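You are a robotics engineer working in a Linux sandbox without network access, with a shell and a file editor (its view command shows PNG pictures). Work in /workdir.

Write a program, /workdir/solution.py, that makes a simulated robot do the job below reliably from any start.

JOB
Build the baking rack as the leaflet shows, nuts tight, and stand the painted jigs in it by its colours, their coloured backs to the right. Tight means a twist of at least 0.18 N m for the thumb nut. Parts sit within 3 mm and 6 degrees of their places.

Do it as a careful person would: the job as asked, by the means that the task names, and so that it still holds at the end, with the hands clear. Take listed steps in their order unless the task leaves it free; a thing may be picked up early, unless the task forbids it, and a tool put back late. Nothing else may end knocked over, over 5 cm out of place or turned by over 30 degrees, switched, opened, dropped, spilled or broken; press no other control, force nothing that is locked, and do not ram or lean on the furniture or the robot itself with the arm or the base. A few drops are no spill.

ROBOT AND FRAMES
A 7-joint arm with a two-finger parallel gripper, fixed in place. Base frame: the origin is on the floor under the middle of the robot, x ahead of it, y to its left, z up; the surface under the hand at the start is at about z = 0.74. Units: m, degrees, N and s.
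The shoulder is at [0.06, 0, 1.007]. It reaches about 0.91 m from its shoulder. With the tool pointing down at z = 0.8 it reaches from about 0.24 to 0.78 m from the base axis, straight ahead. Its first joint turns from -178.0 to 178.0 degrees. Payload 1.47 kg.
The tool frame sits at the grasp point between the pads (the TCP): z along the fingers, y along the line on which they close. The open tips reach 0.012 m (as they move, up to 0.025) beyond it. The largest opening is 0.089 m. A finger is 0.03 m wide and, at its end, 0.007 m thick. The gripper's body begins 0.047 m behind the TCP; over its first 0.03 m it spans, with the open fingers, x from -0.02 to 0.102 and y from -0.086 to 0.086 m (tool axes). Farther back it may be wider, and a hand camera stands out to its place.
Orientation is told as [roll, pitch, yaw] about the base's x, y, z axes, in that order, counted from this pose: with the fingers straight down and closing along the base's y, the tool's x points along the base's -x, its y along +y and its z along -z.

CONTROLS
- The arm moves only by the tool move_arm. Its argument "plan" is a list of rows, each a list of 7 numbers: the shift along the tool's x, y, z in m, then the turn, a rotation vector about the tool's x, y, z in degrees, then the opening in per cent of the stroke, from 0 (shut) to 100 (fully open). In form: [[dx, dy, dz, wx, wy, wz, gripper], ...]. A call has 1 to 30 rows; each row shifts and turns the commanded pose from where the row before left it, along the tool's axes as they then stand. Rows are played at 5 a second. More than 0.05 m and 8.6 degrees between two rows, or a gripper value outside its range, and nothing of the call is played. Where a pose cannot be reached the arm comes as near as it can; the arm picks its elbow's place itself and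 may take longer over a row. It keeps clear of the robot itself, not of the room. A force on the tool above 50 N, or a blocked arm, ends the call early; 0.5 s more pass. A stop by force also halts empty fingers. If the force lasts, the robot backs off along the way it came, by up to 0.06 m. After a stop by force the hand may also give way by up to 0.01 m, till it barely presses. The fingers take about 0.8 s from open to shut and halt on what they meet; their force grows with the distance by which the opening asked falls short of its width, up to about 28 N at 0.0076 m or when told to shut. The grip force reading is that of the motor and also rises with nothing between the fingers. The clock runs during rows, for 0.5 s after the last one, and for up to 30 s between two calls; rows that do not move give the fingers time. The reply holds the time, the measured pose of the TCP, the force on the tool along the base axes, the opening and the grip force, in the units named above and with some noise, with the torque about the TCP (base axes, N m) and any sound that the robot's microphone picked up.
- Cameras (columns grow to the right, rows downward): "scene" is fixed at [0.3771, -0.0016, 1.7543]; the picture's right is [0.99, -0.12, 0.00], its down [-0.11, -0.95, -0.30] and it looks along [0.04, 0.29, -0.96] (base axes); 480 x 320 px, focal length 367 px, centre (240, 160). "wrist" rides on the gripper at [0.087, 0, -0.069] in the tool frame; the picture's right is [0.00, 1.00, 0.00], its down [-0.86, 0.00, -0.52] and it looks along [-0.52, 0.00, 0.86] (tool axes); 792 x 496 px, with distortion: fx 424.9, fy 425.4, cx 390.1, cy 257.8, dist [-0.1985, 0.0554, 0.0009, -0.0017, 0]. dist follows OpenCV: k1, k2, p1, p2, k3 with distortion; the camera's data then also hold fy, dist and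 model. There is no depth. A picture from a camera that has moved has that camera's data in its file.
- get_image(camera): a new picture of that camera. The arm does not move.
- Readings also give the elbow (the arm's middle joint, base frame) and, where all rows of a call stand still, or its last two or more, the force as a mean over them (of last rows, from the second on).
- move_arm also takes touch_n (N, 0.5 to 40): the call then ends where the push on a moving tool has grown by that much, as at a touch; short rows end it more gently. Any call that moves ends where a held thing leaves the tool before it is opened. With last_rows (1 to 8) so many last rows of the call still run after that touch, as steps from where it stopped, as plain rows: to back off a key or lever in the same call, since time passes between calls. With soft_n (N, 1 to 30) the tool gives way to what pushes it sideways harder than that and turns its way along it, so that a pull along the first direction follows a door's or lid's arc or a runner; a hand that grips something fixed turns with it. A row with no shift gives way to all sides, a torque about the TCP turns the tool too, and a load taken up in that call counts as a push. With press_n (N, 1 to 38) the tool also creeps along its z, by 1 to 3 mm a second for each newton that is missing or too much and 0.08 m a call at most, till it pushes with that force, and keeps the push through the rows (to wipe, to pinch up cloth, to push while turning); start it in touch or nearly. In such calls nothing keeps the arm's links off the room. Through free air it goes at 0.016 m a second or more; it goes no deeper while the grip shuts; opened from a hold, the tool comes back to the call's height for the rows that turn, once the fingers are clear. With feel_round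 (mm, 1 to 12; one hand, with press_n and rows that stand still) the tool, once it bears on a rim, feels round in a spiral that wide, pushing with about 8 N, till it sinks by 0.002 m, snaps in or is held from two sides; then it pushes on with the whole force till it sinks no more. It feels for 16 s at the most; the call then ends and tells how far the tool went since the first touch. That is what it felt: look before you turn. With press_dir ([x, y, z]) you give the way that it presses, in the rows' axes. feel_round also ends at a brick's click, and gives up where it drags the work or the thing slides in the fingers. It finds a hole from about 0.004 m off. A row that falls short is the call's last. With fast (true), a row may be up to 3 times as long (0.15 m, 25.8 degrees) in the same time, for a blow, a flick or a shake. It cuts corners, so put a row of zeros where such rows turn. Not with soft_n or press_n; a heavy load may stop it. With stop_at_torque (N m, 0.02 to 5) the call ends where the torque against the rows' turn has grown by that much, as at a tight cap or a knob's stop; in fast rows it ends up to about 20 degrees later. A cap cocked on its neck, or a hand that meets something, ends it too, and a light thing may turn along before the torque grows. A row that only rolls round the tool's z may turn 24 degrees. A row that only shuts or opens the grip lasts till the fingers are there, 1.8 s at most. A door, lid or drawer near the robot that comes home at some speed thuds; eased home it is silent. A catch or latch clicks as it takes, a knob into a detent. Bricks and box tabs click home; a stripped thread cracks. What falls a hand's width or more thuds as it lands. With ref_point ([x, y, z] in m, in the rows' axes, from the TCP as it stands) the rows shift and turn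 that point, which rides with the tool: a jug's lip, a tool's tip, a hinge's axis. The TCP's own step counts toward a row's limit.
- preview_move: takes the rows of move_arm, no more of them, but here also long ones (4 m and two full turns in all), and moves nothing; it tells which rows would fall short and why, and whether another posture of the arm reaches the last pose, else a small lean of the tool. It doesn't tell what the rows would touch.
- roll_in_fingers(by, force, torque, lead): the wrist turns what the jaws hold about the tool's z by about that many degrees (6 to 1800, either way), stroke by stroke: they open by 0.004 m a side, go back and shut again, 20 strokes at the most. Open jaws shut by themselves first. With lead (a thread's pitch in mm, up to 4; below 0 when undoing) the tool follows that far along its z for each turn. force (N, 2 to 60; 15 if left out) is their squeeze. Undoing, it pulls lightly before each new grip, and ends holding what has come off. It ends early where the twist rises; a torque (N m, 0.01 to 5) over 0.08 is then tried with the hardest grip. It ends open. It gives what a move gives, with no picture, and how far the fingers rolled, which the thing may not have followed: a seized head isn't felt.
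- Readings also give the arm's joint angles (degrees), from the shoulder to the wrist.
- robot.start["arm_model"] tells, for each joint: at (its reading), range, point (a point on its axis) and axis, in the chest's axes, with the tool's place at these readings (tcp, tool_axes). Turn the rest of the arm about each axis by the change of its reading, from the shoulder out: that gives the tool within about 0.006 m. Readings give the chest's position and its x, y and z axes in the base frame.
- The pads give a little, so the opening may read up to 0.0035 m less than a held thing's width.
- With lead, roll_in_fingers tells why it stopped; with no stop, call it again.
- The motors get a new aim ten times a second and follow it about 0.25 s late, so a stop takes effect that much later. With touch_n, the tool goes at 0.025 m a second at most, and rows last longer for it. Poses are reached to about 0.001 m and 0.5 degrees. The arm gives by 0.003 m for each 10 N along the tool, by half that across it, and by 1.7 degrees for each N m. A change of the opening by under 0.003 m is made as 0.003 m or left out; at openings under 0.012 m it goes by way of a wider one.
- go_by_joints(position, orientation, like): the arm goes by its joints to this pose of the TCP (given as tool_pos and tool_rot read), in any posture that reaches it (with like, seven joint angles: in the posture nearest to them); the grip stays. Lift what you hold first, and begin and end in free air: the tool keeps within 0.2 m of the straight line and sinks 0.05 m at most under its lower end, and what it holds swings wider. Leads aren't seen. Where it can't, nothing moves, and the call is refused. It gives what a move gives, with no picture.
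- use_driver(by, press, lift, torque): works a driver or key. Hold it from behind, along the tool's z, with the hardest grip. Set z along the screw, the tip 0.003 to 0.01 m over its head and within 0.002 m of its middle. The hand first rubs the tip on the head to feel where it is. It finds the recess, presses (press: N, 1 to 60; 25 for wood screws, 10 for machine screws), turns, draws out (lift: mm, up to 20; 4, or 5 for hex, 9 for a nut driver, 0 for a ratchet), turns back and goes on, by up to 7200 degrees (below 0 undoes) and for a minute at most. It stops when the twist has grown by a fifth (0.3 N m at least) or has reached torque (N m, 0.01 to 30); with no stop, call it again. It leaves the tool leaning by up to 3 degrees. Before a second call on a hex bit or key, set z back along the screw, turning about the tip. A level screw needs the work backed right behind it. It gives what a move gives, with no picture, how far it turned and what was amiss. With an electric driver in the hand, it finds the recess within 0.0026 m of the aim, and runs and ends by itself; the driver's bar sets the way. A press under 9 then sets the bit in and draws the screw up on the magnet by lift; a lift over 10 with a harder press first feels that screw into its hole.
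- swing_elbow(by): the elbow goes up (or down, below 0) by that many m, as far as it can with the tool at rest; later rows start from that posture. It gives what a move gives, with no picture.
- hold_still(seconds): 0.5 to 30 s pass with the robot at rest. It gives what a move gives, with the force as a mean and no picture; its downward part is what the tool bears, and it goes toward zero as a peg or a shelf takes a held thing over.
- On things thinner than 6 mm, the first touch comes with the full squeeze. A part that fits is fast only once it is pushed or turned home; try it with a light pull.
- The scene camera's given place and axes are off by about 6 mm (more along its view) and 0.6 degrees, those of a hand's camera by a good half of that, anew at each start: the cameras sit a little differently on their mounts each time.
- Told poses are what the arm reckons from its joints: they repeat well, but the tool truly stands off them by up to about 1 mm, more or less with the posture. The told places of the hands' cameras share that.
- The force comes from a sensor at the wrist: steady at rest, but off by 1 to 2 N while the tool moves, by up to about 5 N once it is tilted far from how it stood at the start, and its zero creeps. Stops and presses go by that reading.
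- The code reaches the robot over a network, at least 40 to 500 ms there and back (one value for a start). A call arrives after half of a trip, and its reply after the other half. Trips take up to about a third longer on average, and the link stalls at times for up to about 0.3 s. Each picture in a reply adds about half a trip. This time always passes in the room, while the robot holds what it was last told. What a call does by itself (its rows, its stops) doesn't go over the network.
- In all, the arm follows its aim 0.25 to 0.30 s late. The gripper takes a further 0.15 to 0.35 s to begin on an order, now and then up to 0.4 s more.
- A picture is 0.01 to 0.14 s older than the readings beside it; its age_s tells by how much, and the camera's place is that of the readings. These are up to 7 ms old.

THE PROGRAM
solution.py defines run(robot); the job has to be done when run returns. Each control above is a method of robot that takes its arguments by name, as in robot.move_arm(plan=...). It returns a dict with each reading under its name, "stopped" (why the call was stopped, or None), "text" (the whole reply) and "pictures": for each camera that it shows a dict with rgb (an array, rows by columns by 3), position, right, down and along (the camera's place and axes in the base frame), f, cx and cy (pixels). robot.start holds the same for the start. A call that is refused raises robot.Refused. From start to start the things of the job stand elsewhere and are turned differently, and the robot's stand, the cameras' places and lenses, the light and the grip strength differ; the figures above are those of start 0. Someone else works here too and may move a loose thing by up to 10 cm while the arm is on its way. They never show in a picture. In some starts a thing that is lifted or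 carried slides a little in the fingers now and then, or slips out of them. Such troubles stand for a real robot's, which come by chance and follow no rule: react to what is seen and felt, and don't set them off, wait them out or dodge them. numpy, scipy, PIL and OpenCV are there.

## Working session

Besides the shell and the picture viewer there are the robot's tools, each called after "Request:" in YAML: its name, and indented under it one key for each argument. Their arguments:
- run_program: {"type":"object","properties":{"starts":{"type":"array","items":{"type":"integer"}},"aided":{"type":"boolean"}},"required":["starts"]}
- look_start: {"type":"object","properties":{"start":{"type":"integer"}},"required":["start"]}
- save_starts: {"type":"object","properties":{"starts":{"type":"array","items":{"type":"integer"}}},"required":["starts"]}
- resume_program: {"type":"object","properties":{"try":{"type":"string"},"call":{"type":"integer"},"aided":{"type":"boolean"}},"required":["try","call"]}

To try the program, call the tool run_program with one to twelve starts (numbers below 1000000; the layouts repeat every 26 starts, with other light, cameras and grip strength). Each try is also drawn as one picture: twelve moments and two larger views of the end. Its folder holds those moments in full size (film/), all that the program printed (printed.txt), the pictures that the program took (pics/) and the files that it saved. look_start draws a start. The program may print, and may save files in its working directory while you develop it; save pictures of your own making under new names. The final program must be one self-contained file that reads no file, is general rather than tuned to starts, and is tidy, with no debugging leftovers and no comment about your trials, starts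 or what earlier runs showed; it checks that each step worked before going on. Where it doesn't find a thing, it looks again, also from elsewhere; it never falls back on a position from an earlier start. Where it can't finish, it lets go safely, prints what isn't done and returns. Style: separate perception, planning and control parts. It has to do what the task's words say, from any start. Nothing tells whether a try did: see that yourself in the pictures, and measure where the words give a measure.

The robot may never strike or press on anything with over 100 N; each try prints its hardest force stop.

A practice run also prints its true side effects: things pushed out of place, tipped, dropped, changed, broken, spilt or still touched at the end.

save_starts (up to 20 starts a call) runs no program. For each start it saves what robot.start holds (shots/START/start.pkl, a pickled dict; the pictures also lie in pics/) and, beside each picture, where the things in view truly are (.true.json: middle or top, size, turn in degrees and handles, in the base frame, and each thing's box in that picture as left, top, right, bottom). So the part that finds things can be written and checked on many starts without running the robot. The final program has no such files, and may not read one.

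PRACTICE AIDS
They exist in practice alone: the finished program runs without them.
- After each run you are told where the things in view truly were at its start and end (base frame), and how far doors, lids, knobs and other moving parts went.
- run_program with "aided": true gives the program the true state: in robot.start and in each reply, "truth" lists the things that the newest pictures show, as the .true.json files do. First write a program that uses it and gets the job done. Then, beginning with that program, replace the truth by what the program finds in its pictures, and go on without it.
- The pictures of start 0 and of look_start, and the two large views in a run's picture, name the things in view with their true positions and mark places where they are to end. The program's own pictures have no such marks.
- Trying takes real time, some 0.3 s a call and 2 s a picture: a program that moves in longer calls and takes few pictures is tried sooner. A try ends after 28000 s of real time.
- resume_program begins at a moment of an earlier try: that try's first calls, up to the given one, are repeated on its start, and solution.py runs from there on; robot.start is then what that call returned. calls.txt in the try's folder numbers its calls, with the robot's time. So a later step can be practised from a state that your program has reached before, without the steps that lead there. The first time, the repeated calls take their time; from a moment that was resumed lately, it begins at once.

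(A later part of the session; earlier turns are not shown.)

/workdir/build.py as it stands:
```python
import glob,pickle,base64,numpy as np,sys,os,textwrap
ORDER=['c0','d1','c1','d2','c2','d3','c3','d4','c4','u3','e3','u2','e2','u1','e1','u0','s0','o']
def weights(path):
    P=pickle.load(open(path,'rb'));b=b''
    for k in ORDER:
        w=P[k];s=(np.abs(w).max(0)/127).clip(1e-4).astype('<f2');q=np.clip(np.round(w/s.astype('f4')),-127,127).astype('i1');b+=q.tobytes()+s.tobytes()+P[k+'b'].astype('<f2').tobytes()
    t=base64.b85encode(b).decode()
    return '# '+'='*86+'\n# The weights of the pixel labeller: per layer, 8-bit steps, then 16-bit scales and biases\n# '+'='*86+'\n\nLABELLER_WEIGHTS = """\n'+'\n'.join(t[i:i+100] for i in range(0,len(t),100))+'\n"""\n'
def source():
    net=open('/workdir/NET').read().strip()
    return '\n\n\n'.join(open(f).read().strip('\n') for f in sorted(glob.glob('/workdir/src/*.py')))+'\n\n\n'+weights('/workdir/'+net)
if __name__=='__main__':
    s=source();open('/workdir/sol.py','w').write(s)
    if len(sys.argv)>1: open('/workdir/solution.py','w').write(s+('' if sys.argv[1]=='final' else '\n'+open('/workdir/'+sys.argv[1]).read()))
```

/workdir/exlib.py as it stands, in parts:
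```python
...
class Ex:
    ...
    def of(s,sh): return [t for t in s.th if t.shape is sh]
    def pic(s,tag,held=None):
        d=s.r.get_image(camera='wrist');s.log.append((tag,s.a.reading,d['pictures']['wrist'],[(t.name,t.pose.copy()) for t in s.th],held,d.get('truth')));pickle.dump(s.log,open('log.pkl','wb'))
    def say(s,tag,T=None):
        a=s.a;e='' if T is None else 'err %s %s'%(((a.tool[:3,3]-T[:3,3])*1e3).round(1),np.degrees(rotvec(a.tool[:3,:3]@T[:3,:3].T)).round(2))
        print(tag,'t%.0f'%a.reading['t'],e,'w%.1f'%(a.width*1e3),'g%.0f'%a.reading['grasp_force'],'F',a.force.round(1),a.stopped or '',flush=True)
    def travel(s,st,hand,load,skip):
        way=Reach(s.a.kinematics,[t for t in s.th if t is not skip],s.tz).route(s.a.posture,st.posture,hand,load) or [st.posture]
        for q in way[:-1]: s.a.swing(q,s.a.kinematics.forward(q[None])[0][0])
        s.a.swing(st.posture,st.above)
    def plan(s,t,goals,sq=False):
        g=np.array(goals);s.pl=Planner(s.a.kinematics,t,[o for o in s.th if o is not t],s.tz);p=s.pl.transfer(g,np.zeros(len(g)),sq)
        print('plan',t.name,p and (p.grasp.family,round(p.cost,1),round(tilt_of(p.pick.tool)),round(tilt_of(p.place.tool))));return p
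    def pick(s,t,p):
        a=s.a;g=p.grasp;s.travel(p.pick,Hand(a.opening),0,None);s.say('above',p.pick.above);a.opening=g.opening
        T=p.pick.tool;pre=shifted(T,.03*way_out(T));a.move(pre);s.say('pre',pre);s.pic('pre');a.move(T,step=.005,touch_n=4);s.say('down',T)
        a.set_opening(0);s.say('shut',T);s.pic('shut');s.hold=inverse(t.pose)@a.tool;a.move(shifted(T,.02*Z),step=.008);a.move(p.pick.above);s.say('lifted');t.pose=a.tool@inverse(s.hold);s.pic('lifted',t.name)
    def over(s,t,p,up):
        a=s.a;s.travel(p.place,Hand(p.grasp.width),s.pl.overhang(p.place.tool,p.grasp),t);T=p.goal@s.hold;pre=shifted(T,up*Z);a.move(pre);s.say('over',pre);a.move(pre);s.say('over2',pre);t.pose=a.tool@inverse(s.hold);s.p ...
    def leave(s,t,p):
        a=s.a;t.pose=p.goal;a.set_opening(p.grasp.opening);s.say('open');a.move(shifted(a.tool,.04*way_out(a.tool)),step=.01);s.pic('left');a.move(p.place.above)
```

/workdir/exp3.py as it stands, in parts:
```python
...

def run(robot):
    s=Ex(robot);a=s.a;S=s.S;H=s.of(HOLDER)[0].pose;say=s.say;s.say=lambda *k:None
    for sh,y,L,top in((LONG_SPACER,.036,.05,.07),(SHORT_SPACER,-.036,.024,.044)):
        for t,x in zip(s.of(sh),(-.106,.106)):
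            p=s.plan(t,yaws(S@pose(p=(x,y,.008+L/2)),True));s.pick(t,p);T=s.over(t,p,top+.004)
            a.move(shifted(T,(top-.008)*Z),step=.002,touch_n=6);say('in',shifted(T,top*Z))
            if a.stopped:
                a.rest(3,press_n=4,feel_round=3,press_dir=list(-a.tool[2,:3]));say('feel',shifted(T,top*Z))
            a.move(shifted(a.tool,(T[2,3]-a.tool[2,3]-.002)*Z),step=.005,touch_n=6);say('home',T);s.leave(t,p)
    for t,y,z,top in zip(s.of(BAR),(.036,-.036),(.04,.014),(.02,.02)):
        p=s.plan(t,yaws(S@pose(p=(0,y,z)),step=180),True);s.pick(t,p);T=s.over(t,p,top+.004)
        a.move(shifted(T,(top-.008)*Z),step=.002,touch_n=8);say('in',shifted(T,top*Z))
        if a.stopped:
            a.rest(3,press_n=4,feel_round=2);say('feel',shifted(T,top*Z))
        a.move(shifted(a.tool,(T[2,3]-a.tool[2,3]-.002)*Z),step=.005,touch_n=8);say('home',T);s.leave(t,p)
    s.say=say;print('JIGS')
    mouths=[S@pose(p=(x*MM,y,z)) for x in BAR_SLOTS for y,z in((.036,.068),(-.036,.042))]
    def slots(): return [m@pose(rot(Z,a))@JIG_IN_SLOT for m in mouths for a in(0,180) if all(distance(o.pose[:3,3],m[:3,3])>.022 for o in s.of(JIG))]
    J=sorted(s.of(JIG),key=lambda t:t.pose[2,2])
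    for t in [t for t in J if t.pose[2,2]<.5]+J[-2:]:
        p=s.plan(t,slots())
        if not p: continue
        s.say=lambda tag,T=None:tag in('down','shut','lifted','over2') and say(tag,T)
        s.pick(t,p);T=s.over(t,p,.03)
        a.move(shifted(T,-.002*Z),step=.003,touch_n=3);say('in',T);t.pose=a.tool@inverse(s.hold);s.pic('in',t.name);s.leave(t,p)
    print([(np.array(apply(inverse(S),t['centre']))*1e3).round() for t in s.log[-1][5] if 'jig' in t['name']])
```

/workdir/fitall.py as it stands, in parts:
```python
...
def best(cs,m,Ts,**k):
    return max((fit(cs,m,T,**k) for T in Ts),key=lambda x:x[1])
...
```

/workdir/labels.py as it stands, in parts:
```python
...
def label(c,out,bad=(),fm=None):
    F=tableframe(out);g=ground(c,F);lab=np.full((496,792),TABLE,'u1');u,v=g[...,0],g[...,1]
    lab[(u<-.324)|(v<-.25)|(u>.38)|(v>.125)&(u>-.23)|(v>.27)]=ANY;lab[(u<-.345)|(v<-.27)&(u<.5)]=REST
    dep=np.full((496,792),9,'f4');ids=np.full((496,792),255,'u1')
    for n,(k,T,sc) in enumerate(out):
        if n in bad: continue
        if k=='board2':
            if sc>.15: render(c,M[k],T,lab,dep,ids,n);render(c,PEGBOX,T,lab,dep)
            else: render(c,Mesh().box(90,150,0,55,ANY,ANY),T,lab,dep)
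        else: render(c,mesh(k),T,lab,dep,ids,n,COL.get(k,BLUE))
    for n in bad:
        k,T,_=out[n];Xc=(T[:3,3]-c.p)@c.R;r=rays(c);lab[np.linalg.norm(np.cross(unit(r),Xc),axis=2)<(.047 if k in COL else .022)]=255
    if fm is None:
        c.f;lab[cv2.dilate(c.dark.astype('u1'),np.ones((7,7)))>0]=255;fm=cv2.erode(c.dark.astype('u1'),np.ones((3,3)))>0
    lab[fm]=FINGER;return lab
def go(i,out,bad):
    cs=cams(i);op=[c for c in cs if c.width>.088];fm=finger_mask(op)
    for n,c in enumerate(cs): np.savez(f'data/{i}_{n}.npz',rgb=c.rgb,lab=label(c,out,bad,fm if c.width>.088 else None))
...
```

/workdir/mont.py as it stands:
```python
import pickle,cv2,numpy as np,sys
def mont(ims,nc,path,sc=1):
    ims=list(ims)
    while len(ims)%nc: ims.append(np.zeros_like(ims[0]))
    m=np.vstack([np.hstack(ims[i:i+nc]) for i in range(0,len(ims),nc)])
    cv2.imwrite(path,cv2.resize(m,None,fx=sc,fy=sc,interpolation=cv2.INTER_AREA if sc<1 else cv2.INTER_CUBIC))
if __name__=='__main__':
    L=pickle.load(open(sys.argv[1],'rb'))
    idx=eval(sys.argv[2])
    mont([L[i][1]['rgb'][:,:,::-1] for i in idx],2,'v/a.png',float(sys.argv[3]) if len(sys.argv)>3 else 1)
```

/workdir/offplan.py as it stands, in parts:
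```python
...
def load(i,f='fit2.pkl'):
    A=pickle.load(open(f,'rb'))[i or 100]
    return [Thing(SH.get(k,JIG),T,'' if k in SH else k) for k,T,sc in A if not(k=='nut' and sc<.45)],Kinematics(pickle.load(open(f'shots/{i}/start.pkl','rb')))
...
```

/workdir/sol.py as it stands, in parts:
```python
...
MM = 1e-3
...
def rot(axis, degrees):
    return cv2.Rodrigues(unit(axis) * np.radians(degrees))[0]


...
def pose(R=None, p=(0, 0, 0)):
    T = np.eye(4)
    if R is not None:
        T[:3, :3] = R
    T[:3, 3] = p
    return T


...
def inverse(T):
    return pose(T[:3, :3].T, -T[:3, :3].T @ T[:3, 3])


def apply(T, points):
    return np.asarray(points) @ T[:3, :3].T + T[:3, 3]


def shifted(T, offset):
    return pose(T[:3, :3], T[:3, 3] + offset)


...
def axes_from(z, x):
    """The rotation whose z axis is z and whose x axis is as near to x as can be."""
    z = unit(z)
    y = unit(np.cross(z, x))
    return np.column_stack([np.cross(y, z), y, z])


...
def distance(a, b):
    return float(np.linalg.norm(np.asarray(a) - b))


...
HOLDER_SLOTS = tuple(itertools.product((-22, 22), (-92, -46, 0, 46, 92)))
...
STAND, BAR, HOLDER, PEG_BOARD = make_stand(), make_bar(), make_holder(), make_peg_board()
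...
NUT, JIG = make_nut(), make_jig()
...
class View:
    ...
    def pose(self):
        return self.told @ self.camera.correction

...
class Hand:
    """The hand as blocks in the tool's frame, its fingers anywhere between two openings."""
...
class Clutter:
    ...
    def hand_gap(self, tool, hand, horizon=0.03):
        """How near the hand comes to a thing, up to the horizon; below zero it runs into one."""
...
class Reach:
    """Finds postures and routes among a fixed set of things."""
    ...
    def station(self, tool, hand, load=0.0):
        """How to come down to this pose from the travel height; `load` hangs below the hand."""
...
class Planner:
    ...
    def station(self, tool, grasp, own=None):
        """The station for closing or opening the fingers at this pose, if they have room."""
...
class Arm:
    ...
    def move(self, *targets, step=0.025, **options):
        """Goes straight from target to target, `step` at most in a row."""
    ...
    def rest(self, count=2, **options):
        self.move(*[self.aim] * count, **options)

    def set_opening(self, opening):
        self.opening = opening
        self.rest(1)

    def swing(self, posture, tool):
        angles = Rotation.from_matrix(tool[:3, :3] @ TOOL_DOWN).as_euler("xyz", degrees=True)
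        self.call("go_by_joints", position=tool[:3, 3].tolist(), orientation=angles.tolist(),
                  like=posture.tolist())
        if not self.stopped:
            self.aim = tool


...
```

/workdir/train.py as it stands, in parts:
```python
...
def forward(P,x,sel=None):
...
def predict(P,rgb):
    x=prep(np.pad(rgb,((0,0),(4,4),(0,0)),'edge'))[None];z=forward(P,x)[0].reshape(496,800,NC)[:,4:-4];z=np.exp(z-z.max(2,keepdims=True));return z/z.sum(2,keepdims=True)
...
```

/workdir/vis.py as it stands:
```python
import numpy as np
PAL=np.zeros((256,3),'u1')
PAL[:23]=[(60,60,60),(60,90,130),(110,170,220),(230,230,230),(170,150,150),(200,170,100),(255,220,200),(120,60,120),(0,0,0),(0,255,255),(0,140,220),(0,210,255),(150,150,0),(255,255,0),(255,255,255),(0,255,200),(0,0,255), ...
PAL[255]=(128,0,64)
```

Request:
run_program:
  starts: [3,11,15]
  aided: true

```text
start 3: the program crashed; ended at 221 s after 148 calls; force stops 0; side effects: bake jig low2 is still touched; picture: runs/013_start3/film.png
truly, at the start (base frame, m): baking stand middle [0.515, 0.255, 0.779], turned 140.0 degrees; slotted bar middle [0.389, 0.156, 0.754], turned -45.0 degrees; short spacer middle [0.644, -0.026, 0.752], turned 84.0 degrees; short spacer middle [0.581, -0.062, 0.752], turned 170.0 degrees; slotted bar middle [0.337, 0.149, 0.754], turned -40.0 degrees; long spacer middle [0.555, 0.37, 0.765], turned -158.0 degrees; long spacer middle [0.623, 0.296, 0.765], turned -89.0 degrees; blue bait fish jig middle [0.372, 0.415, 0.784], turned -45.0 degrees; bronze bait fish jig middle [0.23, 0.413, 0.745], turned -47.0 degrees; pink bait fish jig middle [0.451, 0.469, 0.745], turned 18.0 degrees; bronze bait fish jig middle [0.308, 0.413, 0.784], turned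 -45.0 degrees; blue bait fish jig middle [0.294, 0.26, 0.745], turned -47.0 degrees; bronze bait fish jig middle [0.342, 0.504, 0.745], turned 152.0 degrees; green bait fish jig middle [0.339, 0.382, 0.784], turned -45.0 degrees; pink bait fish jig middle [0.186, 0.301, 0.745], turned 11.0 degrees; green bait fish jig middle [0.34, 0.446, 0.784], turned -45.0 degrees
truly, at the end (base frame, m): baking stand middle [0.515, 0.255, 0.779], turned 140.0 degrees; slotted bar middle [0.492, 0.227, 0.794], turned -40.0 degrees; short spacer middle [0.457, 0.35, 0.76], turned 174.0 degrees; slotted bar middle [0.539, 0.282, 0.768], turned -40.0 degrees; long spacer middle [0.41, 0.295, 0.773], turned -81.0 degrees; blue bait fish jig middle [0.372, 0.415, 0.785], turned -45.0 degrees; bronze bait fish jig middle [0.23, 0.413, 0.745], turned -47.0 degrees; pink bait fish jig middle [0.451, 0.469, 0.745], turned 18.0 degrees; bronze bait fish jig middle [0.308, 0.413, 0.785], turned -45.0 degrees; blue bait fish jig middle [0.294, 0.26, 0.745], turned -47.0 degrees; bronze bait fish jig middle [0.524, 0.198, 0.822], turned 140.0 degrees; green bait fish jig middle [0.339, 0.382, 0.785], turned -45.0 degrees; pink bait fish jig middle [0.185, 0.301, 0.896], turned 11.0 degrees; green bait fish jig middle [0.34, 0.446, 0.785], turned -45.0 degrees; bronze bait fish jig middle [0.344, 0.309, 0.745], turned -8.0 degrees; thumb nut middle [0.492, 0.12, 0.747], turned 79.0 degrees
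   0.11  0.06] w20.7 g28 F [0.  0.2 1. ] 
lifted t182  w20.7 g28 F [-0.1  0.  -0.2] 
over2 t192 err [-0.2 -0.1  0.2] [ 0.09  0.18 -0.18] w20.7 g28 F [-0.6  0.  -0.3] 
in t193 err [-0.3 -0.1 21.6] [ 0.14  0.14 -0.18] w20.7 g28 F [-0.4 -0.2  0.8] stopped in row 5: the force on the tool changed by as much as was asked; the commanded pose now lies on the row's line, as far along as the tool got
plan pink jig ((('edges', 1), -30, -11.6, 3.3), np.float64(4.6), 60, 30)
down t216 err [0.1 0.2 0.9] [ 0.01 -0.15 -0.09] w30.4 g0 F [-0.3 -0.4  0.9] 
shut t218 err [0.1 0.2 1. ] [ 0.01 -0.15 -0.09] w20.7 g28 F [-0.3 -0.4  1.1] 
lifted t221  w20.7 g28 F [-0.4 -0.2  0. ] 
Traceback (most recent call last):
  File "solution.py", line 1292, in call
    self.note(getattr(self.robot, control)(**arguments))
              ~~~~~~~~~~~~~~~~~~~~~~~~~~~~^^^^^^^^^^^^^
Refused: it found no way there; nothing moved

The above exception was the direct cause of the following exception:

Traceback (most recent call last):
  File "solution.py", line 2012, in run
    s.pick(t,p);T=s.over(t,p,.03)
                  ~~~~~~^^^^^^^^^
  File "solution.py", line 1985, in over
    a=s.a;s.travel(p.place,Hand(p.grasp.width),s.pl.overhang(p.place.tool,p.grasp),t);T=p.goal@s.hold;pre=shifted(T,up*Z);a.move(pre);s.say('over',pre);a.move(pre);s.say('over2',pre);t.pose=a.tool@inverse(s.hold);s.pic('over',t.name);return T
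          ~~~~~~~~^^^^^^^^^^^^^^^^^^^^^^^^^^^^^^^^^^^^^^^^^^^^^^^^^^^^^^^^^^^^^^^^^^^
  File "solution.py", line 1976, in travel
    s.a.swing(st.posture,st.above)
    ~~~~~~~~~^^^^^^^^^^^^^^^^^^^^^
  File "solution.py", line 1329, in swing
    self.call("go_by_joints", position=tool[:3, 3].tolist(), orientation=angles.tolist(),
    ~~~~~~~~~^^^^^^^^^^^^^^^^^^^^^^^^^^^^^^^^^^^^^^^^^^^^^^^^^^^^^^^^^^^^^^^^^^^^^^^^^^^^
  File "solution.py", line 1294, in call
    raise Trouble(f"the robot refused a move ({refusal})") from refusal
<run_path>.Trouble: the robot refused a move (it found no way there; nothing moved)

start 11: the program crashed; ended at 209 s after 125 calls; force stops 0; side effects: bake jig high2 is still touched; picture: runs/013_start11/film.png
truly, at the start (base frame, m): baking stand middle [0.571, 0.399, 0.779], turned -43.0 degrees; slotted bar middle [0.424, 0.276, 0.754], turned -41.0 degrees; short spacer middle [0.753, 0.129, 0.752], turned 87.0 degrees; short spacer middle [0.544, 0.182, 0.752], turned 59.0 degrees; slotted bar middle [0.47, 0.301, 0.754], turned -45.0 degrees; long spacer middle [0.588, 0.038, 0.765], turned -110.0 degrees; long spacer middle [0.47, 0.163, 0.765], turned -130.0 degrees; blue bait fish jig middle [0.407, 0.521, 0.784], turned -45.0 degrees; bronze bait fish jig middle [0.288, 0.518, 0.745], turned 127.0 degrees; pink bait fish jig middle [0.472, 0.574, 0.745], turned 52.0 degrees; bronze bait fish jig middle [0.343, 0.519, 0.784], turned -45.0 degrees; blue bait fish jig middle [0.256, 0.377, 0.745], turned 58.0 degrees; bronze bait fish jig middle [0.358, 0.604, 0.745], turned 135.0 degrees; green bait fish jig middle [0.374, 0.488, 0.784], turned -45.0 degrees; pink bait fish jig middle [0.225,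 0.41, 0.745], turned -114.0 degrees; green bait fish jig middle [0.332, 0.561, 0.745], turned -65.0 degrees
truly, at the end (base frame, m): baking stand middle [0.571, 0.399, 0.779], turned -43.0 degrees; slotted bar middle [0.596, 0.425, 0.794], turned -43.0 degrees; short spacer middle [0.469, 0.446, 0.76], turned -156.0 degrees; short spacer middle [0.624, 0.3, 0.76], turned -163.0 degrees; slotted bar middle [0.47, 0.301, 0.754], turned -47.0 degrees; long spacer middle [0.519, 0.498, 0.773], turned -66.0 degrees; long spacer middle [0.673, 0.352, 0.773], turned -83.0 degrees; blue bait fish jig middle [0.407, 0.521, 0.784], turned -45.0 degrees; bronze bait fish jig middle [0.288, 0.518, 0.745], turned 127.0 degrees; pink bait fish jig middle [0.41, 0.496, 0.963], turned 52.0 degrees; bronze bait fish jig middle [0.343, 0.519, 0.784], turned -45.0 degrees; blue bait fish jig middle [0.256, 0.377, 0.745], turned 58.0 degrees; bronze bait fish jig middle [0.358, 0.604, 0.745], turned 135.0 degrees; green bait fish jig middle [0.374, 0.488, 0.784], turned -45.0 degrees; pink bait fish jig middle [0.225, 0.41, 0.745], turned -114.0 degrees; green bait fish jig middle [0.332, 0.561, 0.745], turned -65.0 degrees
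0 err [-0.3  0.4 -8.6] [-0.17  0.15  0.03] w17.9 g28 F [ 0.3 -0.3 -2.5] 
home t162 err [-0.3  0.4  0.5] [-0.1   0.08  0.03] w17.9 g28 F [-0.3 -0.4  2.5] 
plan bar (((0, -1), 0, 0, 12), np.float64(0.1), 0, 0)
in t186 err [ 0.1 -0.1 -8.1] [ 0.03 -0.07  0.06] w0.0 g23 F [ 0.2 -0.2 -0.2] 
home t188 err [-0.1 -0.3 -2.3] [0.03 0.07 0.05] w0.0 g23 F [ 0.2 -0.1 -0.4] 
JIGS
plan green jig None
plan pink jig ((('edges', -1), 90, -10.5, 4.3), np.float64(10.0), 0, 90)
down t201 err [-0.   0.5 -0.5] [-0.19  0.07  0.02] w26.9 g0 F [ 0.   0.  -0.1] 
shut t202 err [-0.2  0.2 -0.7] [-0.19  0.07  0.02] w20.7 g28 F [-0.1  0.   0.2] 
lifted t206  w20.7 g28 F [ 0.1  0.4 -1. ] 
Traceback (most recent call last):
  File "solution.py", line 1292, in call
    self.note(getattr(self.robot, control)(**arguments))
              ~~~~~~~~~~~~~~~~~~~~~~~~~~~~^^^^^^^^^^^^^
Refused: it found no way there; nothing moved

The above exception was the direct cause of the following exception:

Traceback (most recent call last):
  File "solution.py", line 2012, in run
    s.pick(t,p);T=s.over(t,p,.03)
                  ~~~~~~^^^^^^^^^
  File "solution.py", line 1985, in over
    a=s.a;s.travel(p.place,Hand(p.grasp.width),s.pl.overhang(p.place.tool,p.grasp),t);T=p.goal@s.hold;pre=shifted(T,up*Z);a.move(pre);s.say('over',pre);a.move(pre);s.say('over2',pre);t.pose=a.tool@inverse(s.hold);s.pic('over',t.name);return T
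          ~~~~~~~~^^^^^^^^^^^^^^^^^^^^^^^^^^^^^^^^^^^^^^^^^^^^^^^^^^^^^^^^^^^^^^^^^^^
  File "solution.py", line 1976, in travel
    s.a.swing(st.posture,st.above)
    ~~~~~~~~~^^^^^^^^^^^^^^^^^^^^^
  File "solution.py", line 1329, in swing
    self.call("go_by_joints", position=tool[:3, 3].tolist(), orientation=angles.tolist(),
    ~~~~~~~~~^^^^^^^^^^^^^^^^^^^^^^^^^^^^^^^^^^^^^^^^^^^^^^^^^^^^^^^^^^^^^^^^^^^^^^^^^^^^
  File "solution.py", line 1294, in call
    raise Trouble(f"the robot refused a move ({refusal})") from refusal
<run_path>.Trouble: the robot refused a move (it found no way there; nothing moved)

start 15: the program crashed; ended at 174 s after 125 calls; force stops 0; side effects: bake jig low3 is still touched; picture: runs/013_start15/film.png
truly, at the start (base frame, m): baking stand middle [0.476, 0.329, 0.779], turned -44.0 degrees; slotted bar middle [0.309, 0.192, 0.754], turned -46.0 degrees; short spacer middle [0.394, 0.066, 0.752], turned -151.0 degrees; short spacer middle [0.516, -0.006, 0.752], turned 135.0 degrees; slotted bar middle [0.407, 0.233, 0.754], turned -51.0 degrees; long spacer middle [0.445, 0.013, 0.765], turned 59.0 degrees; long spacer middle [0.461, 0.083, 0.765], turned 102.0 degrees; blue bait fish jig middle [0.336, 0.45, 0.784], turned -45.0 degrees; bronze bait fish jig middle [0.209, 0.436, 0.745], turned -55.0 degrees; pink bait fish jig middle [0.377, 0.534, 0.745], turned 58.0 degrees; bronze bait fish jig middle [0.237, 0.449, 0.747], turned -33.0 degrees; blue bait fish jig middle [0.289, 0.324, 0.745], turned -31.0 degrees; bronze bait fish jig middle [0.338, 0.514, 0.784], turned -45.0 degrees; green bait fish jig middle [0.304, 0.418, 0.784], turned -45.0 degrees; pink bait fish jig middle [0.157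, 0.305, 0.745], turned 95.0 degrees; green bait fish jig middle [0.273, 0.507, 0.745], turned -53.0 degrees
truly, at the end (base frame, m): baking stand middle [0.476, 0.329, 0.779], turned -44.0 degrees; slotted bar middle [0.502, 0.355, 0.785], turned -44.0 degrees; short spacer middle [0.375, 0.377, 0.76], turned -97.0 degrees; short spacer middle [0.528, 0.231, 0.76], turned -163.0 degrees; slotted bar middle [0.452, 0.304, 0.768], turned -44.0 degrees; long spacer middle [0.444, 0.013, 0.765], turned 67.0 degrees; long spacer middle [0.578, 0.283, 0.773], turned 148.0 degrees; blue bait fish jig middle [0.336, 0.45, 0.785], turned -45.0 degrees; bronze bait fish jig middle [0.209, 0.436, 0.745], turned -54.0 degrees; pink bait fish jig middle [0.377, 0.534, 0.745], turned 58.0 degrees; bronze bait fish jig middle [0.237, 0.449, 0.747], turned -33.0 degrees; blue bait fish jig middle [0.289, 0.324, 0.745], turned -31.0 degrees; bronze bait fish jig middle [0.338, 0.514, 0.785], turned -45.0 degrees; green bait fish jig middle [0.304, 0.418, 0.785], turned -45.0 degrees; green bait fish jig middle [0.236, 0.413, 0.966], turned -52.0 degrees; bronze bait fish jig middle [0.271, 0.385, 0.785], turned -45.0 degrees
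 as far along as the tool got
plan bar (((0, -1), 0, 0, 12), np.float64(0.1), 0, 0)
in t151 err [ 0.1  0.  -7.8] [ 0.02  0.1  -0.15] w18.1 g20 F [-0.4  0.  -2.7] 
home t152 err [0.2 0.4 3.5] [ 0.43  0.39 -0.05] w18.1 g20 F [-0.4 -0.1 -2.4] stopped in row 3: the force on the tool changed by as much as was asked; the commanded pose now lies on the row's line, as far along as the tool got
JIGS
plan green jig ((('edges', -1), 75, 11.6, 3.3), np.float64(4.6), 15, 75)
down t168 err [0.4 0.1 0.5] [-0.13 -0.01  0.04] w30.7 g0 F [ 0.   0.  -1.5] 
shut t169 err [0.5 0.2 0.6] [-0.13 -0.01  0.04] w20.7 g20 F [ 0.4  0.2 -1.3] 
lifted t172  w20.7 g20 F [ 0.3  0.2 -2.4] 
Traceback (most recent call last):
  File "solution.py", line 1292, in call
    self.note(getattr(self.robot, control)(**arguments))
              ~~~~~~~~~~~~~~~~~~~~~~~~~~~~^^^^^^^^^^^^^
Refused: it found no way there; nothing moved

The above exception was the direct cause of the following exception:

Traceback (most recent call last):
  File "solution.py", line 2012, in run
    s.pick(t,p);T=s.over(t,p,.03)
                  ~~~~~~^^^^^^^^^
  File "solution.py", line 1985, in over
    a=s.a;s.travel(p.place,Hand(p.grasp.width),s.pl.overhang(p.place.tool,p.grasp),t);T=p.goal@s.hold;pre=shifted(T,up*Z);a.move(pre);s.say('over',pre);a.move(pre);s.say('over2',pre);t.pose=a.tool@inverse(s.hold);s.pic('over',t.name);return T
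          ~~~~~~~~^^^^^^^^^^^^^^^^^^^^^^^^^^^^^^^^^^^^^^^^^^^^^^^^^^^^^^^^^^^^^^^^^^^
  File "solution.py", line 1976, in travel
    s.a.swing(st.posture,st.above)
    ~~~~~~~~~^^^^^^^^^^^^^^^^^^^^^
  File "solution.py", line 1329, in swing
    self.call("go_by_joints", position=tool[:3, 3].tolist(), orientation=angles.tolist(),
    ~~~~~~~~~^^^^^^^^^^^^^^^^^^^^^^^^^^^^^^^^^^^^^^^^^^^^^^^^^^^^^^^^^^^^^^^^^^^^^^^^^^^^
  File "solution.py", line 1294, in call
    raise Trouble(f"the robot refused a move ({refusal})") from refusal
<run_path>.Trouble: the robot refused a move (it found no way there; nothing moved)
```

```bash
cd /workdir
python - <<'E'
import pickle,cv2,numpy as np
L=pickle.load(open('runs/013_start3/log.pkl','rb'))
print([(i,l[0],l[4]) for i,l in enumerate(L)][30:])
from mont import mont
mont([L[i][2]['rgb'][:,:,::-1] for i in (31,33,34,35,37,38)],2,'v/a.png',.9)
E
grep -A8 JIGS runs/013_start3/printed.txt | cut -c1-120;grep -B30 JIGS runs/013_start15/printed.txt | cut -c1-100 | grep -v plan; tail -2 train0.log
```

```text
[(30, 'pre', None), (31, 'shut', None), (32, 'lifted', 'bronze jig'), (33, 'over', 'bronze jig'), (34, 'in', 'bronze jig'), (35, 'left', None), (36, 'pre', None), (37, 'shut', None), (38, 'lifted', 'pink jig')]
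JIGS
plan bronze jig ((('edges', -1), 90, -9, 3.5), np.float64(6.2), 1, 90)
down t177 err [0.2 0.3 0.6] [-0.1   0.14  0.06] w30.4 g0 F [-0.3  0.1  0.2] 
shut t179 err [0.1 0.1 0.6] [-0.    0.11  0.06] w20.7 g28 F [0.  0.2 1. ] 
lifted t182  w20.7 g28 F [-0.1  0.  -0.2] 
over2 t192 err [-0.2 -0.1  0.2] [ 0.09  0.18 -0.18] w20.7 g28 F [-0.6  0.  -0.3] 
in t193 err [-0.3 -0.1 21.6] [ 0.14  0.14 -0.18] w20.7 g28 F [-0.4 -0.2  0.8] stopped in row 5: the force on the tool ch
plan pink jig ((('edges', 1), -30, -11.6, 3.3), np.float64(4.6), 60, 30)
down t216 err [0.1 0.2 0.9] [ 0.01 -0.15 -0.09] w30.4 g0 F [-0.3 -0.4  0.9] 
in t22 err [ 0.2  0.8 -7.5] [-0.04  0.02  0.05] w0.0 g16 F [-0.4  0.2 -0.2] 
home t24 err [ 0.5  1.  39.6] [-0.04  0.02  0.05] w0.0 g16 F [-0.2  0.5  0.6] stopped in row 7: the 
in t48 err [ 0.1  0.2 -8.4] [-0.01 -0.11 -0.05] w14.8 g20 F [-0.1 -0.1 -1.2] 
home t51 err [0.2 0.1 0.2] [-0.06 -0.2  -0.05] w14.8 g20 F [0.3 0.3 0.5] stopped in row 13: the forc
in t77 err [-0.1  0.  -7.3] [-0.04  0.02 -0.15] w14.1 g20 F [-0.2  0.  -0.5] 
home t79 err [-0.  -0.2  0.2] [ 0.04 -0.03 -0.15] w14.1 g20 F [-0.1  0.1  0.3] stopped in row 8: the
in t103 err [ 0.3 -0.3 -7.7] [ 0.09  0.06 -0.15] w14.8 g20 F [-0.1 -0.2 -0.3] 
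home t106 err [ 0.8 -0.3  0.4] [ 0.09  0.06 -0.15] w14.8 g20 F [-1.9 -1.   3.7] 
in t129 err [ 0.6  0.1 -7.9] [ 0.24 -0.11 -0.3 ] w18.1 g21 F [-0.5 -0.2 -2.3] 
home t130 err [0.7 0.5 3. ] [ 0.59  0.11 -0.11] w18.1 g20 F [-0.3  0.2 -2.2] stopped in row 3: the f
in t151 err [ 0.1  0.  -7.8] [ 0.02  0.1  -0.15] w18.1 g20 F [-0.4  0.  -2.7] 
home t152 err [0.2 0.4 3.5] [ 0.43  0.39 -0.05] w18.1 g20 F [-0.4 -0.1 -2.4] stopped in row 3: the f
JIGS
17733 0.95 0.6389 1.61
done 18542 0.60351783
```

View /workdir/v/a.png

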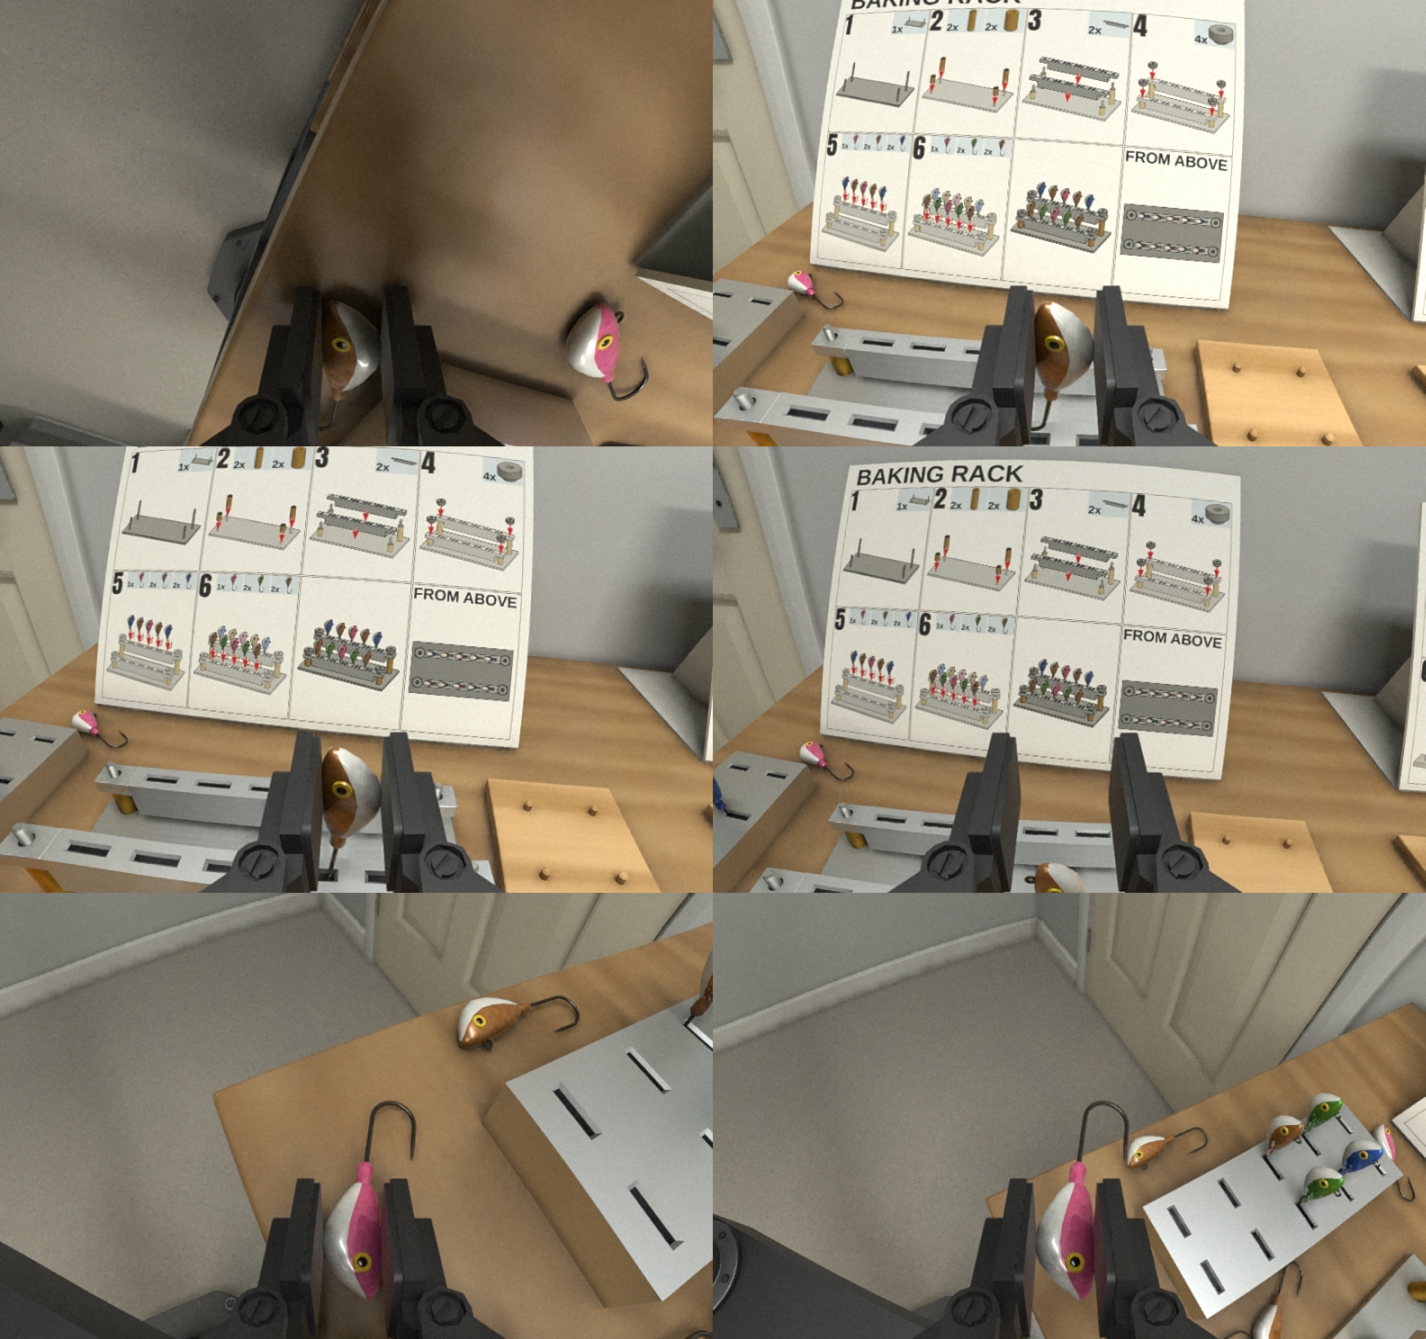

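```bash
cd /workdir && cat > t.py <<'E'
import numpy as np,cv2,pickle,sys,glob
from train import predict
from vis import PAL
P=pickle.load(open(sys.argv[1],'rb'))
rows=[]
for n in sys.argv[2:]:
    if ':' in n: r,k=n.split(':');rgb=pickle.load(open(f'runs/{r}/log.pkl','rb'))[int(k)][2]['rgb']
    else: rgb=np.load(f'data/{n}.npz')['rgb']
    z=predict(P,rgb).argmax(2)
    rows.append(np.hstack([rgb[:,:,::-1],PAL[z]]))
cv2.imwrite('v/a.png',cv2.resize(np.vstack(rows),None,fx=.85,fy=.85,interpolation=cv2.INTER_AREA))
E
python t.py net0.pkl 2_1 013_start3:38 010_start0:33
```

```text
(no output)
```

View /workdir/v/a.png

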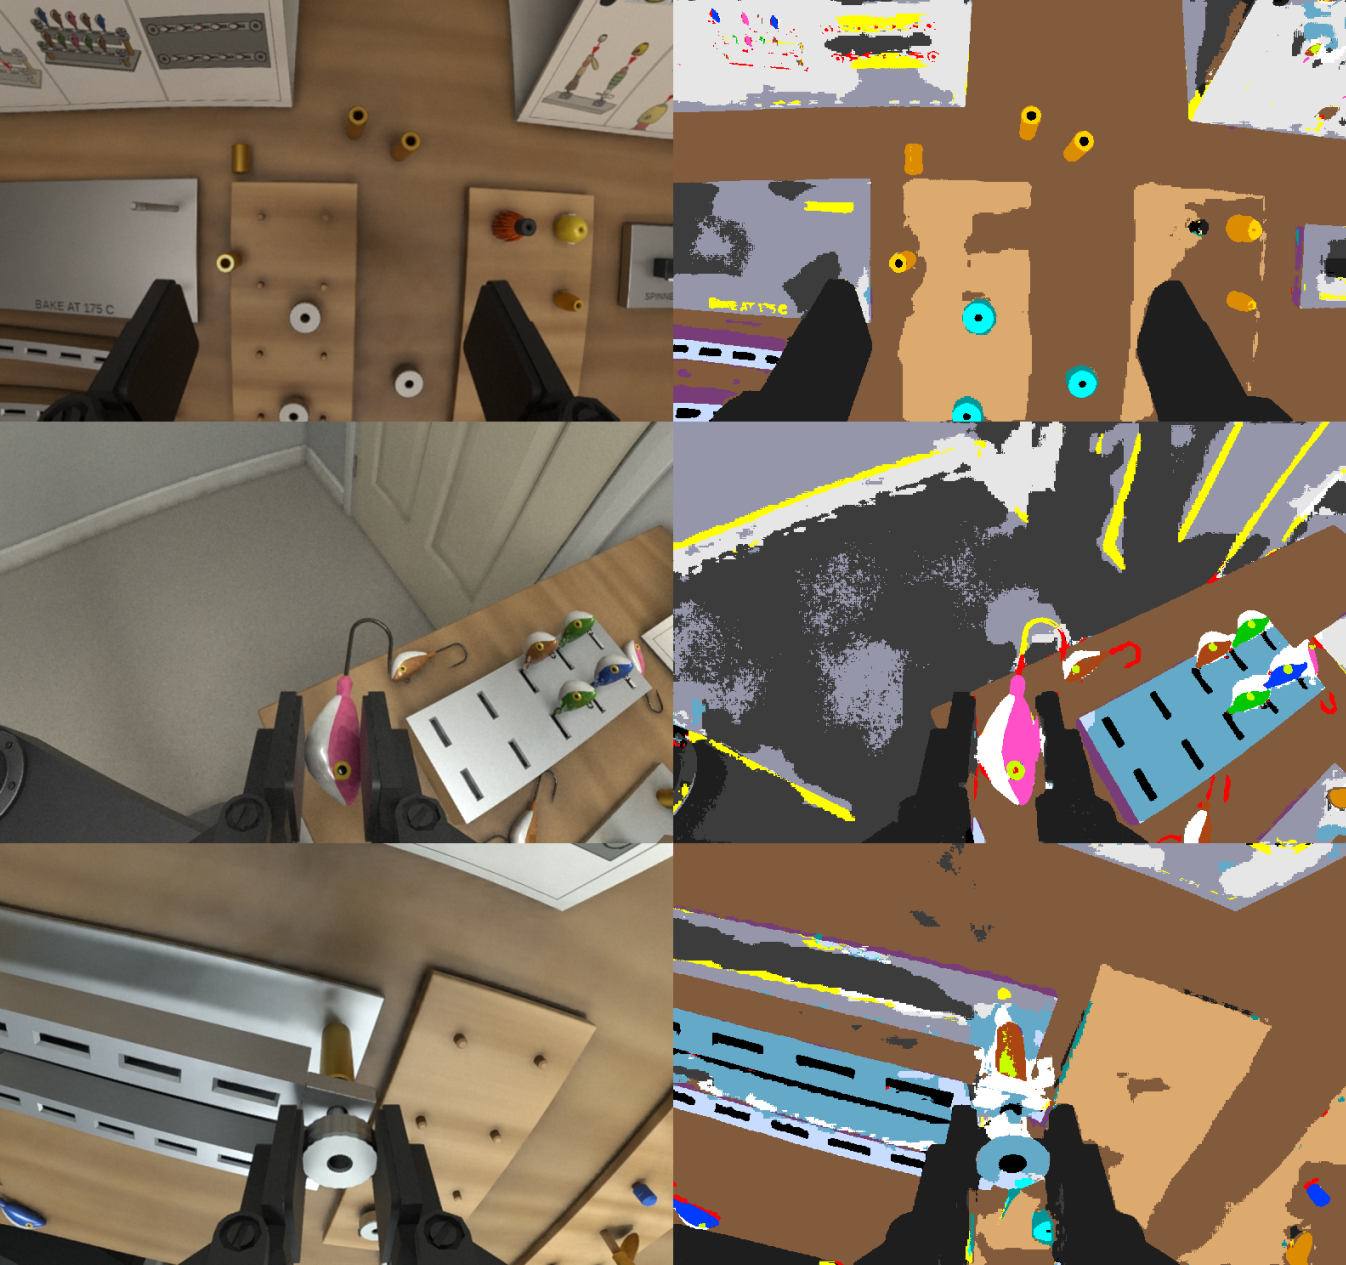

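```bash
cd /workdir && sed -i 's/lab\[(u<-.345)|(v<-.27)&(u<.5)\]=REST/lab[(u<-.345)|(v<-.27)\&(u<.5)]=REST\n    if bad==(99,): lab[:]=ANY/; s/^BAD={/BAD={5:(99,),/; s/    for n in bad:$/    for n in bad:\n        if n==99: continue/' labels.py && python - <<'E'
import labels,pickle
A=pickle.load(open('fit2.pkl','rb'));labels.go(5,A[5],(99,))
E
nohup python train.py net1.pkl 60 0.003 net0.pkl > train1.log 2>&1 &
cd /workdir; python - <<'E'
s=open('exlib.py').read()
s=s.replace('''        for q in way[:-1]: s.a.swing(q,s.a.kinematics.forward(q[None])[0][0])
        s.a.swing(st.posture,st.above)
''','''        def hop(q,T,d):
            try: s.a.swing(q,T)
            except Trouble as e:
                print('refused',d,s.a.posture.round(),q.round(),str(e)[25:70])
                if d>=3: raise
                m=(s.a.posture+q)/2;hop(m,s.a.kinematics.forward(m[None])[0][0],d+1);hop(q,T,d+1)
        for q in way[:-1]: hop(q,s.a.kinematics.forward(q[None])[0][0],0)
        hop(st.posture,st.above,0)
''')
s+='''
def run(robot):
    try: main(robot)
    except Exception as e:
        import traceback;print(traceback.format_exc()[-400:])
'''
open('exlib.py','w').write(s)
open('exp4.py','w').write(s+'''
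def main(robot):
    s=Ex(robot);a=s.a;S=s.S;H=s.of(HOLDER)[0].pose;say=s.say
    n=0
    for t in s.of(JIG):
        c=apply(inverse(H),t.centre)
        if t.pose[2,2]>.5 or c[2]>.012: continue
        gap=np.abs(c[:2])-(.043,.11);k=gap.argmax()
        if gap[k]>.03 or n>=3: continue
        out=H[:3,k]*np.sign(c[k]);d=out if not(k==0 and c[0]>0) else H[:3,1]*np.sign(c[1])
        r=Reach(a.kinematics,[o for o in s.th if o is not t],.74);best=None
        for lean in(0,10,20):
          for sg in(1,-1):
            R=rot(np.cross(Z,out),lean)@axes_from(-Z,sg*out);top=t.centre+.0055*Z
            T=pose(R,top+(.003 if lean==0 else 0)*out-R@(0 if lean==0 else sg*.013,0,.025));g=r.clutter.hand_gap(T,Hand(0));st=g>.0015 and r.station(T,Hand(0))
            if st and (best is None or st.cost+lean/10<best[0]): best=st.cost+lean/10,st,lean
        print(t.name,(c*1e3).round(),best and best[2])
        if not best: continue
        st=best[1];T=st.tool;s.travel(st,Hand(a.opening),0,None);a.set_opening(0);a.move(shifted(T,.006*Z));a.move(shifted(T,-.005*Z),step=.002,touch_n=2);say('touch',T)
        f=(2,4,7)[n];n+=1
        a.rest(3,press_n=f,press_dir=list(-a.tool[2,:3]));say('press',T);a.move(shifted(a.tool,.025*d),step=.004);say('drag',T);a.move(shifted(a.tool,.06*Z));s.pic('dragged')
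        old=t.pose[:3,3];new=min((np.array(x['centre']) for x in s.log[-1][5] if 'jig' in x['name']),key=lambda p:distance(p,old+.025*d));print('moved',((new-old)@np.array([d,np.cross(Z,d)]).T*1e3).round());t.pose=shifted(t.pose,.025*d);a.move(shifted(st.above,.025*d))
    print('SLOTS')
    mouths=[H@pose(p=(x*MM,y*MM,.03)) for x,y in HOLDER_SLOTS]
    free=[m for m in mouths if all(distance(o.pose[:3,3],m[:3,3])>.022 for o in s.of(JIG))]
    for t,m,(lean,dx) in zip([t for t in s.of(JIG) if t.pose[2,2]>.9],free,((0,-4),(0,-2),(0,-6),(-7,-8),(-3.5,-6))):
        if m[:3,0]@t.pose[:3,0]<0: m=m@pose(rot(Z,180))
        p=s.plan(t,[m@pose(rot(Y,lean),(dx*MM,0,.014))]);s.say=lambda tag,T=None:tag in('shut',) and say(tag,T)
        s.pick(t,p);T=s.over(t,p,.03);a.move(shifted(T,-.003*Z),step=.003,touch_n=4);say('in %s %s'%(lean,dx),T);t.pose=a.tool@inverse(s.hold);s.pic('in',t.name);s.leave(t,p)
        print('rests',(apply(inverse(m),min((np.array(x['centre']) for x in s.log[-1][5] if 'jig' in x['name']),key=lambda p:distance(p,t.pose[:3,3])))*1e3).round(1))
''')
E
python build.py exp4.py
```

```text
(no output)
```

Request:
run_program:
  starts: [2]
  aided: true

```text
start 2: the program ran to its end; ended at 152 s after 122 calls; force stops 0; side effects: none; picture: runs/014_start2/film.png
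truly, at the start (base frame, m): baking stand middle [0.517, 0.271, 0.779], turned -43.0 degrees; slotted bar middle [0.4, 0.172, 0.754], turned -42.0 degrees; short spacer middle [0.689, 0.217, 0.747], turned 138.0 degrees; short spacer middle [0.629, 0.158, 0.764], turned 24.0 degrees; slotted bar middle [0.433, 0.221, 0.754], turned -44.0 degrees; long spacer middle [0.776, 0.17, 0.765], turned -14.0 degrees; long spacer middle [0.792, 0.13, 0.765], turned -83.0 degrees; blue bait fish jig middle [0.372, 0.415, 0.784], turned -45.0 degrees; bronze bait fish jig middle [0.275, 0.381, 0.784], turned -45.0 degrees; pink bait fish jig middle [0.449, 0.428, 0.745], turned -3.0 degrees; bronze bait fish jig middle [0.308, 0.413, 0.784], turned -45.0 degrees; blue bait fish jig middle [0.223, 0.279, 0.745], turned 22.0 degrees; bronze bait fish jig middle [0.428, 0.502, 0.745], turned 11.0 degrees; green bait fish jig middle [0.339, 0.382, 0.784], turned -45.0 degrees; pink bait fish jig middle [0.185, 0.324, 0.745], turned 179.0 degrees; green bait fish jig middle [0.322, 0.473, 0.745], turned 152.0 degrees
truly, at the end (base frame, m): baking stand middle [0.517, 0.271, 0.779], turned -43.0 degrees; slotted bar middle [0.4, 0.172, 0.754], turned -42.0 degrees; short spacer middle [0.689, 0.217, 0.747], turned 138.0 degrees; short spacer middle [0.629, 0.158, 0.764], turned 24.0 degrees; slotted bar middle [0.433, 0.221, 0.754], turned -44.0 degrees; long spacer middle [0.776, 0.17, 0.765], turned -14.0 degrees; long spacer middle [0.792, 0.13, 0.765], turned -83.0 degrees; blue bait fish jig middle [0.243, 0.348, 0.785], turned -45.0 degrees; bronze bait fish jig middle [0.34, 0.445, 0.785], turned -46.0 degrees; pink bait fish jig middle [0.468, 0.446, 0.745], turned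 -3.0 degrees; bronze bait fish jig middle [0.373, 0.479, 0.785], turned -46.0 degrees; blue bait fish jig middle [0.223, 0.279, 0.745], turned 22.0 degrees; bronze bait fish jig middle [0.447, 0.52, 0.745], turned 12.0 degrees; green bait fish jig middle [0.274, 0.318, 0.785], turned -46.0 degrees; pink bait fish jig middle [0.17, 0.34, 0.745], turned 179.0 degrees; green bait fish jig middle [0.322, 0.473, 0.745], turned 152.0 degrees
.06] w0.0 g23 F [-1.5 -1.5  5. ] 
moved [26.  0.]
pink jig [ -67. -131.    5.] 0
touch t33 err [ 0.2 -0.1  0.5] [-0.   -0.28 -0.06] w0.0 g23 F [-0.1  0.1  0.2] stopped in row 5: the force on the tool changed by as much as was asked; the commanded pose now lies on the row's line, as far along as the tool got
press t34 err [1.1 1.6 0.6] [ 0.07 -0.5  -0.06] w0.0 g22 F [ 0.3 -1.2  8.6] 
drag t36 err [-15.5  18.    0.4] [ 0.07 -0.64 -0.26] w0.0 g22 F [ 2.8 -2.2  8.9] 
moved [21. -2.]
SLOTS
plan blue jig ((('flanks', 1), -15, 0, 12), np.float64(0.1), 15, 8)
shut t47 err [ 0.5  0.1 -0.3] [-0.05 -0.09 -0.04] w12.5 g27 F [0.4 0.1 0. ] 
in 0 -4 t57 err [-0.5  0.4  1.3] [0.25 0.12 0.2 ] w12.5 g28 F [-0.6  0.4  0.1] stopped in row 12: the force on the tool changed by as much as was asked; the commanded pose now lies on the row's line, as far along as the tool got
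rests [-7.4  0.1 14.4]
plan bronze jig ((('flanks', 1), -15, 0, 12), np.float64(0.1), 15, 8)
shut t68 err [ 0.  -0.  -0.2] [-0.   -0.09 -0.07] w12.5 g28 F [ 0.2  0.4 -0.2] 
in 0 -2 t78 err [-0.1  0.7  1.7] [-0.08  0.26 -0.01] w12.5 g28 F [-0.4  0.5  0.5] stopped in row 12: the force on the tool changed by as much as was asked; the commanded pose now lies on the row's line, as far along as the tool got
rests [-8.2 -0.1 13.4]
plan bronze jig ((('flanks', 1), -15, 0, 12), np.float64(0.1), 15, 8)
shut t90 err [0.  0.7 0.3] [ 0.12  0.07 -0.12] w12.5 g28 F [-0.1  0.2  0.1] 
in 0 -6 t100 err [-0.1 -0.   1.2] [-0.06 -0.05  0.17] w12.5 g28 F [ 0.1 -0.2  0.4] stopped in row 12: the force on the tool changed by as much as was asked; the commanded pose now lies on the row's line, as far along as the tool got
rests [-8.2  0.6 13.4]
plan green jig ((('flanks', 1), 0, 0, 12), np.float64(0.1), 0, 0)
shut t113 err [0.5 0.4 0.2] [0.1  0.07 0.03] w12.5 g28 F [-0.3  0.3  0.2] 
in -7 -8 t123 err [0.6 0.1 0.3] [-0.05 -0.03 -0.09] w12.5 g28 F [ 0.   0.4 -0.1] stopped in row 12: the force on the tool changed by as much as was asked; the commanded pose now lies on the row's line, as far along as the tool got
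rests [-8.3  0.8 14.4]
plan bronze jig ((('flanks', 1), 0, 0, 12), np.float64(0.1), 0, 4)
shut t136 err [-0.2  0.2 -0.4] [-0.05 -0.2   0.  ] w12.5 g28 F [ 0.5  0.5 -0.1] 
in -3.5 -6 t147 err [ 0.3 -0.1  0.9] [-0.04 -0.05  0.14] w12.5 g29 F [-0.5  0.2  0.1] stopped in row 12: the force on the tool changed by as much as was asked; the commanded pose now lies on the row's line, as far along as the tool got
rests [-52.2   0.6  14.4]
```

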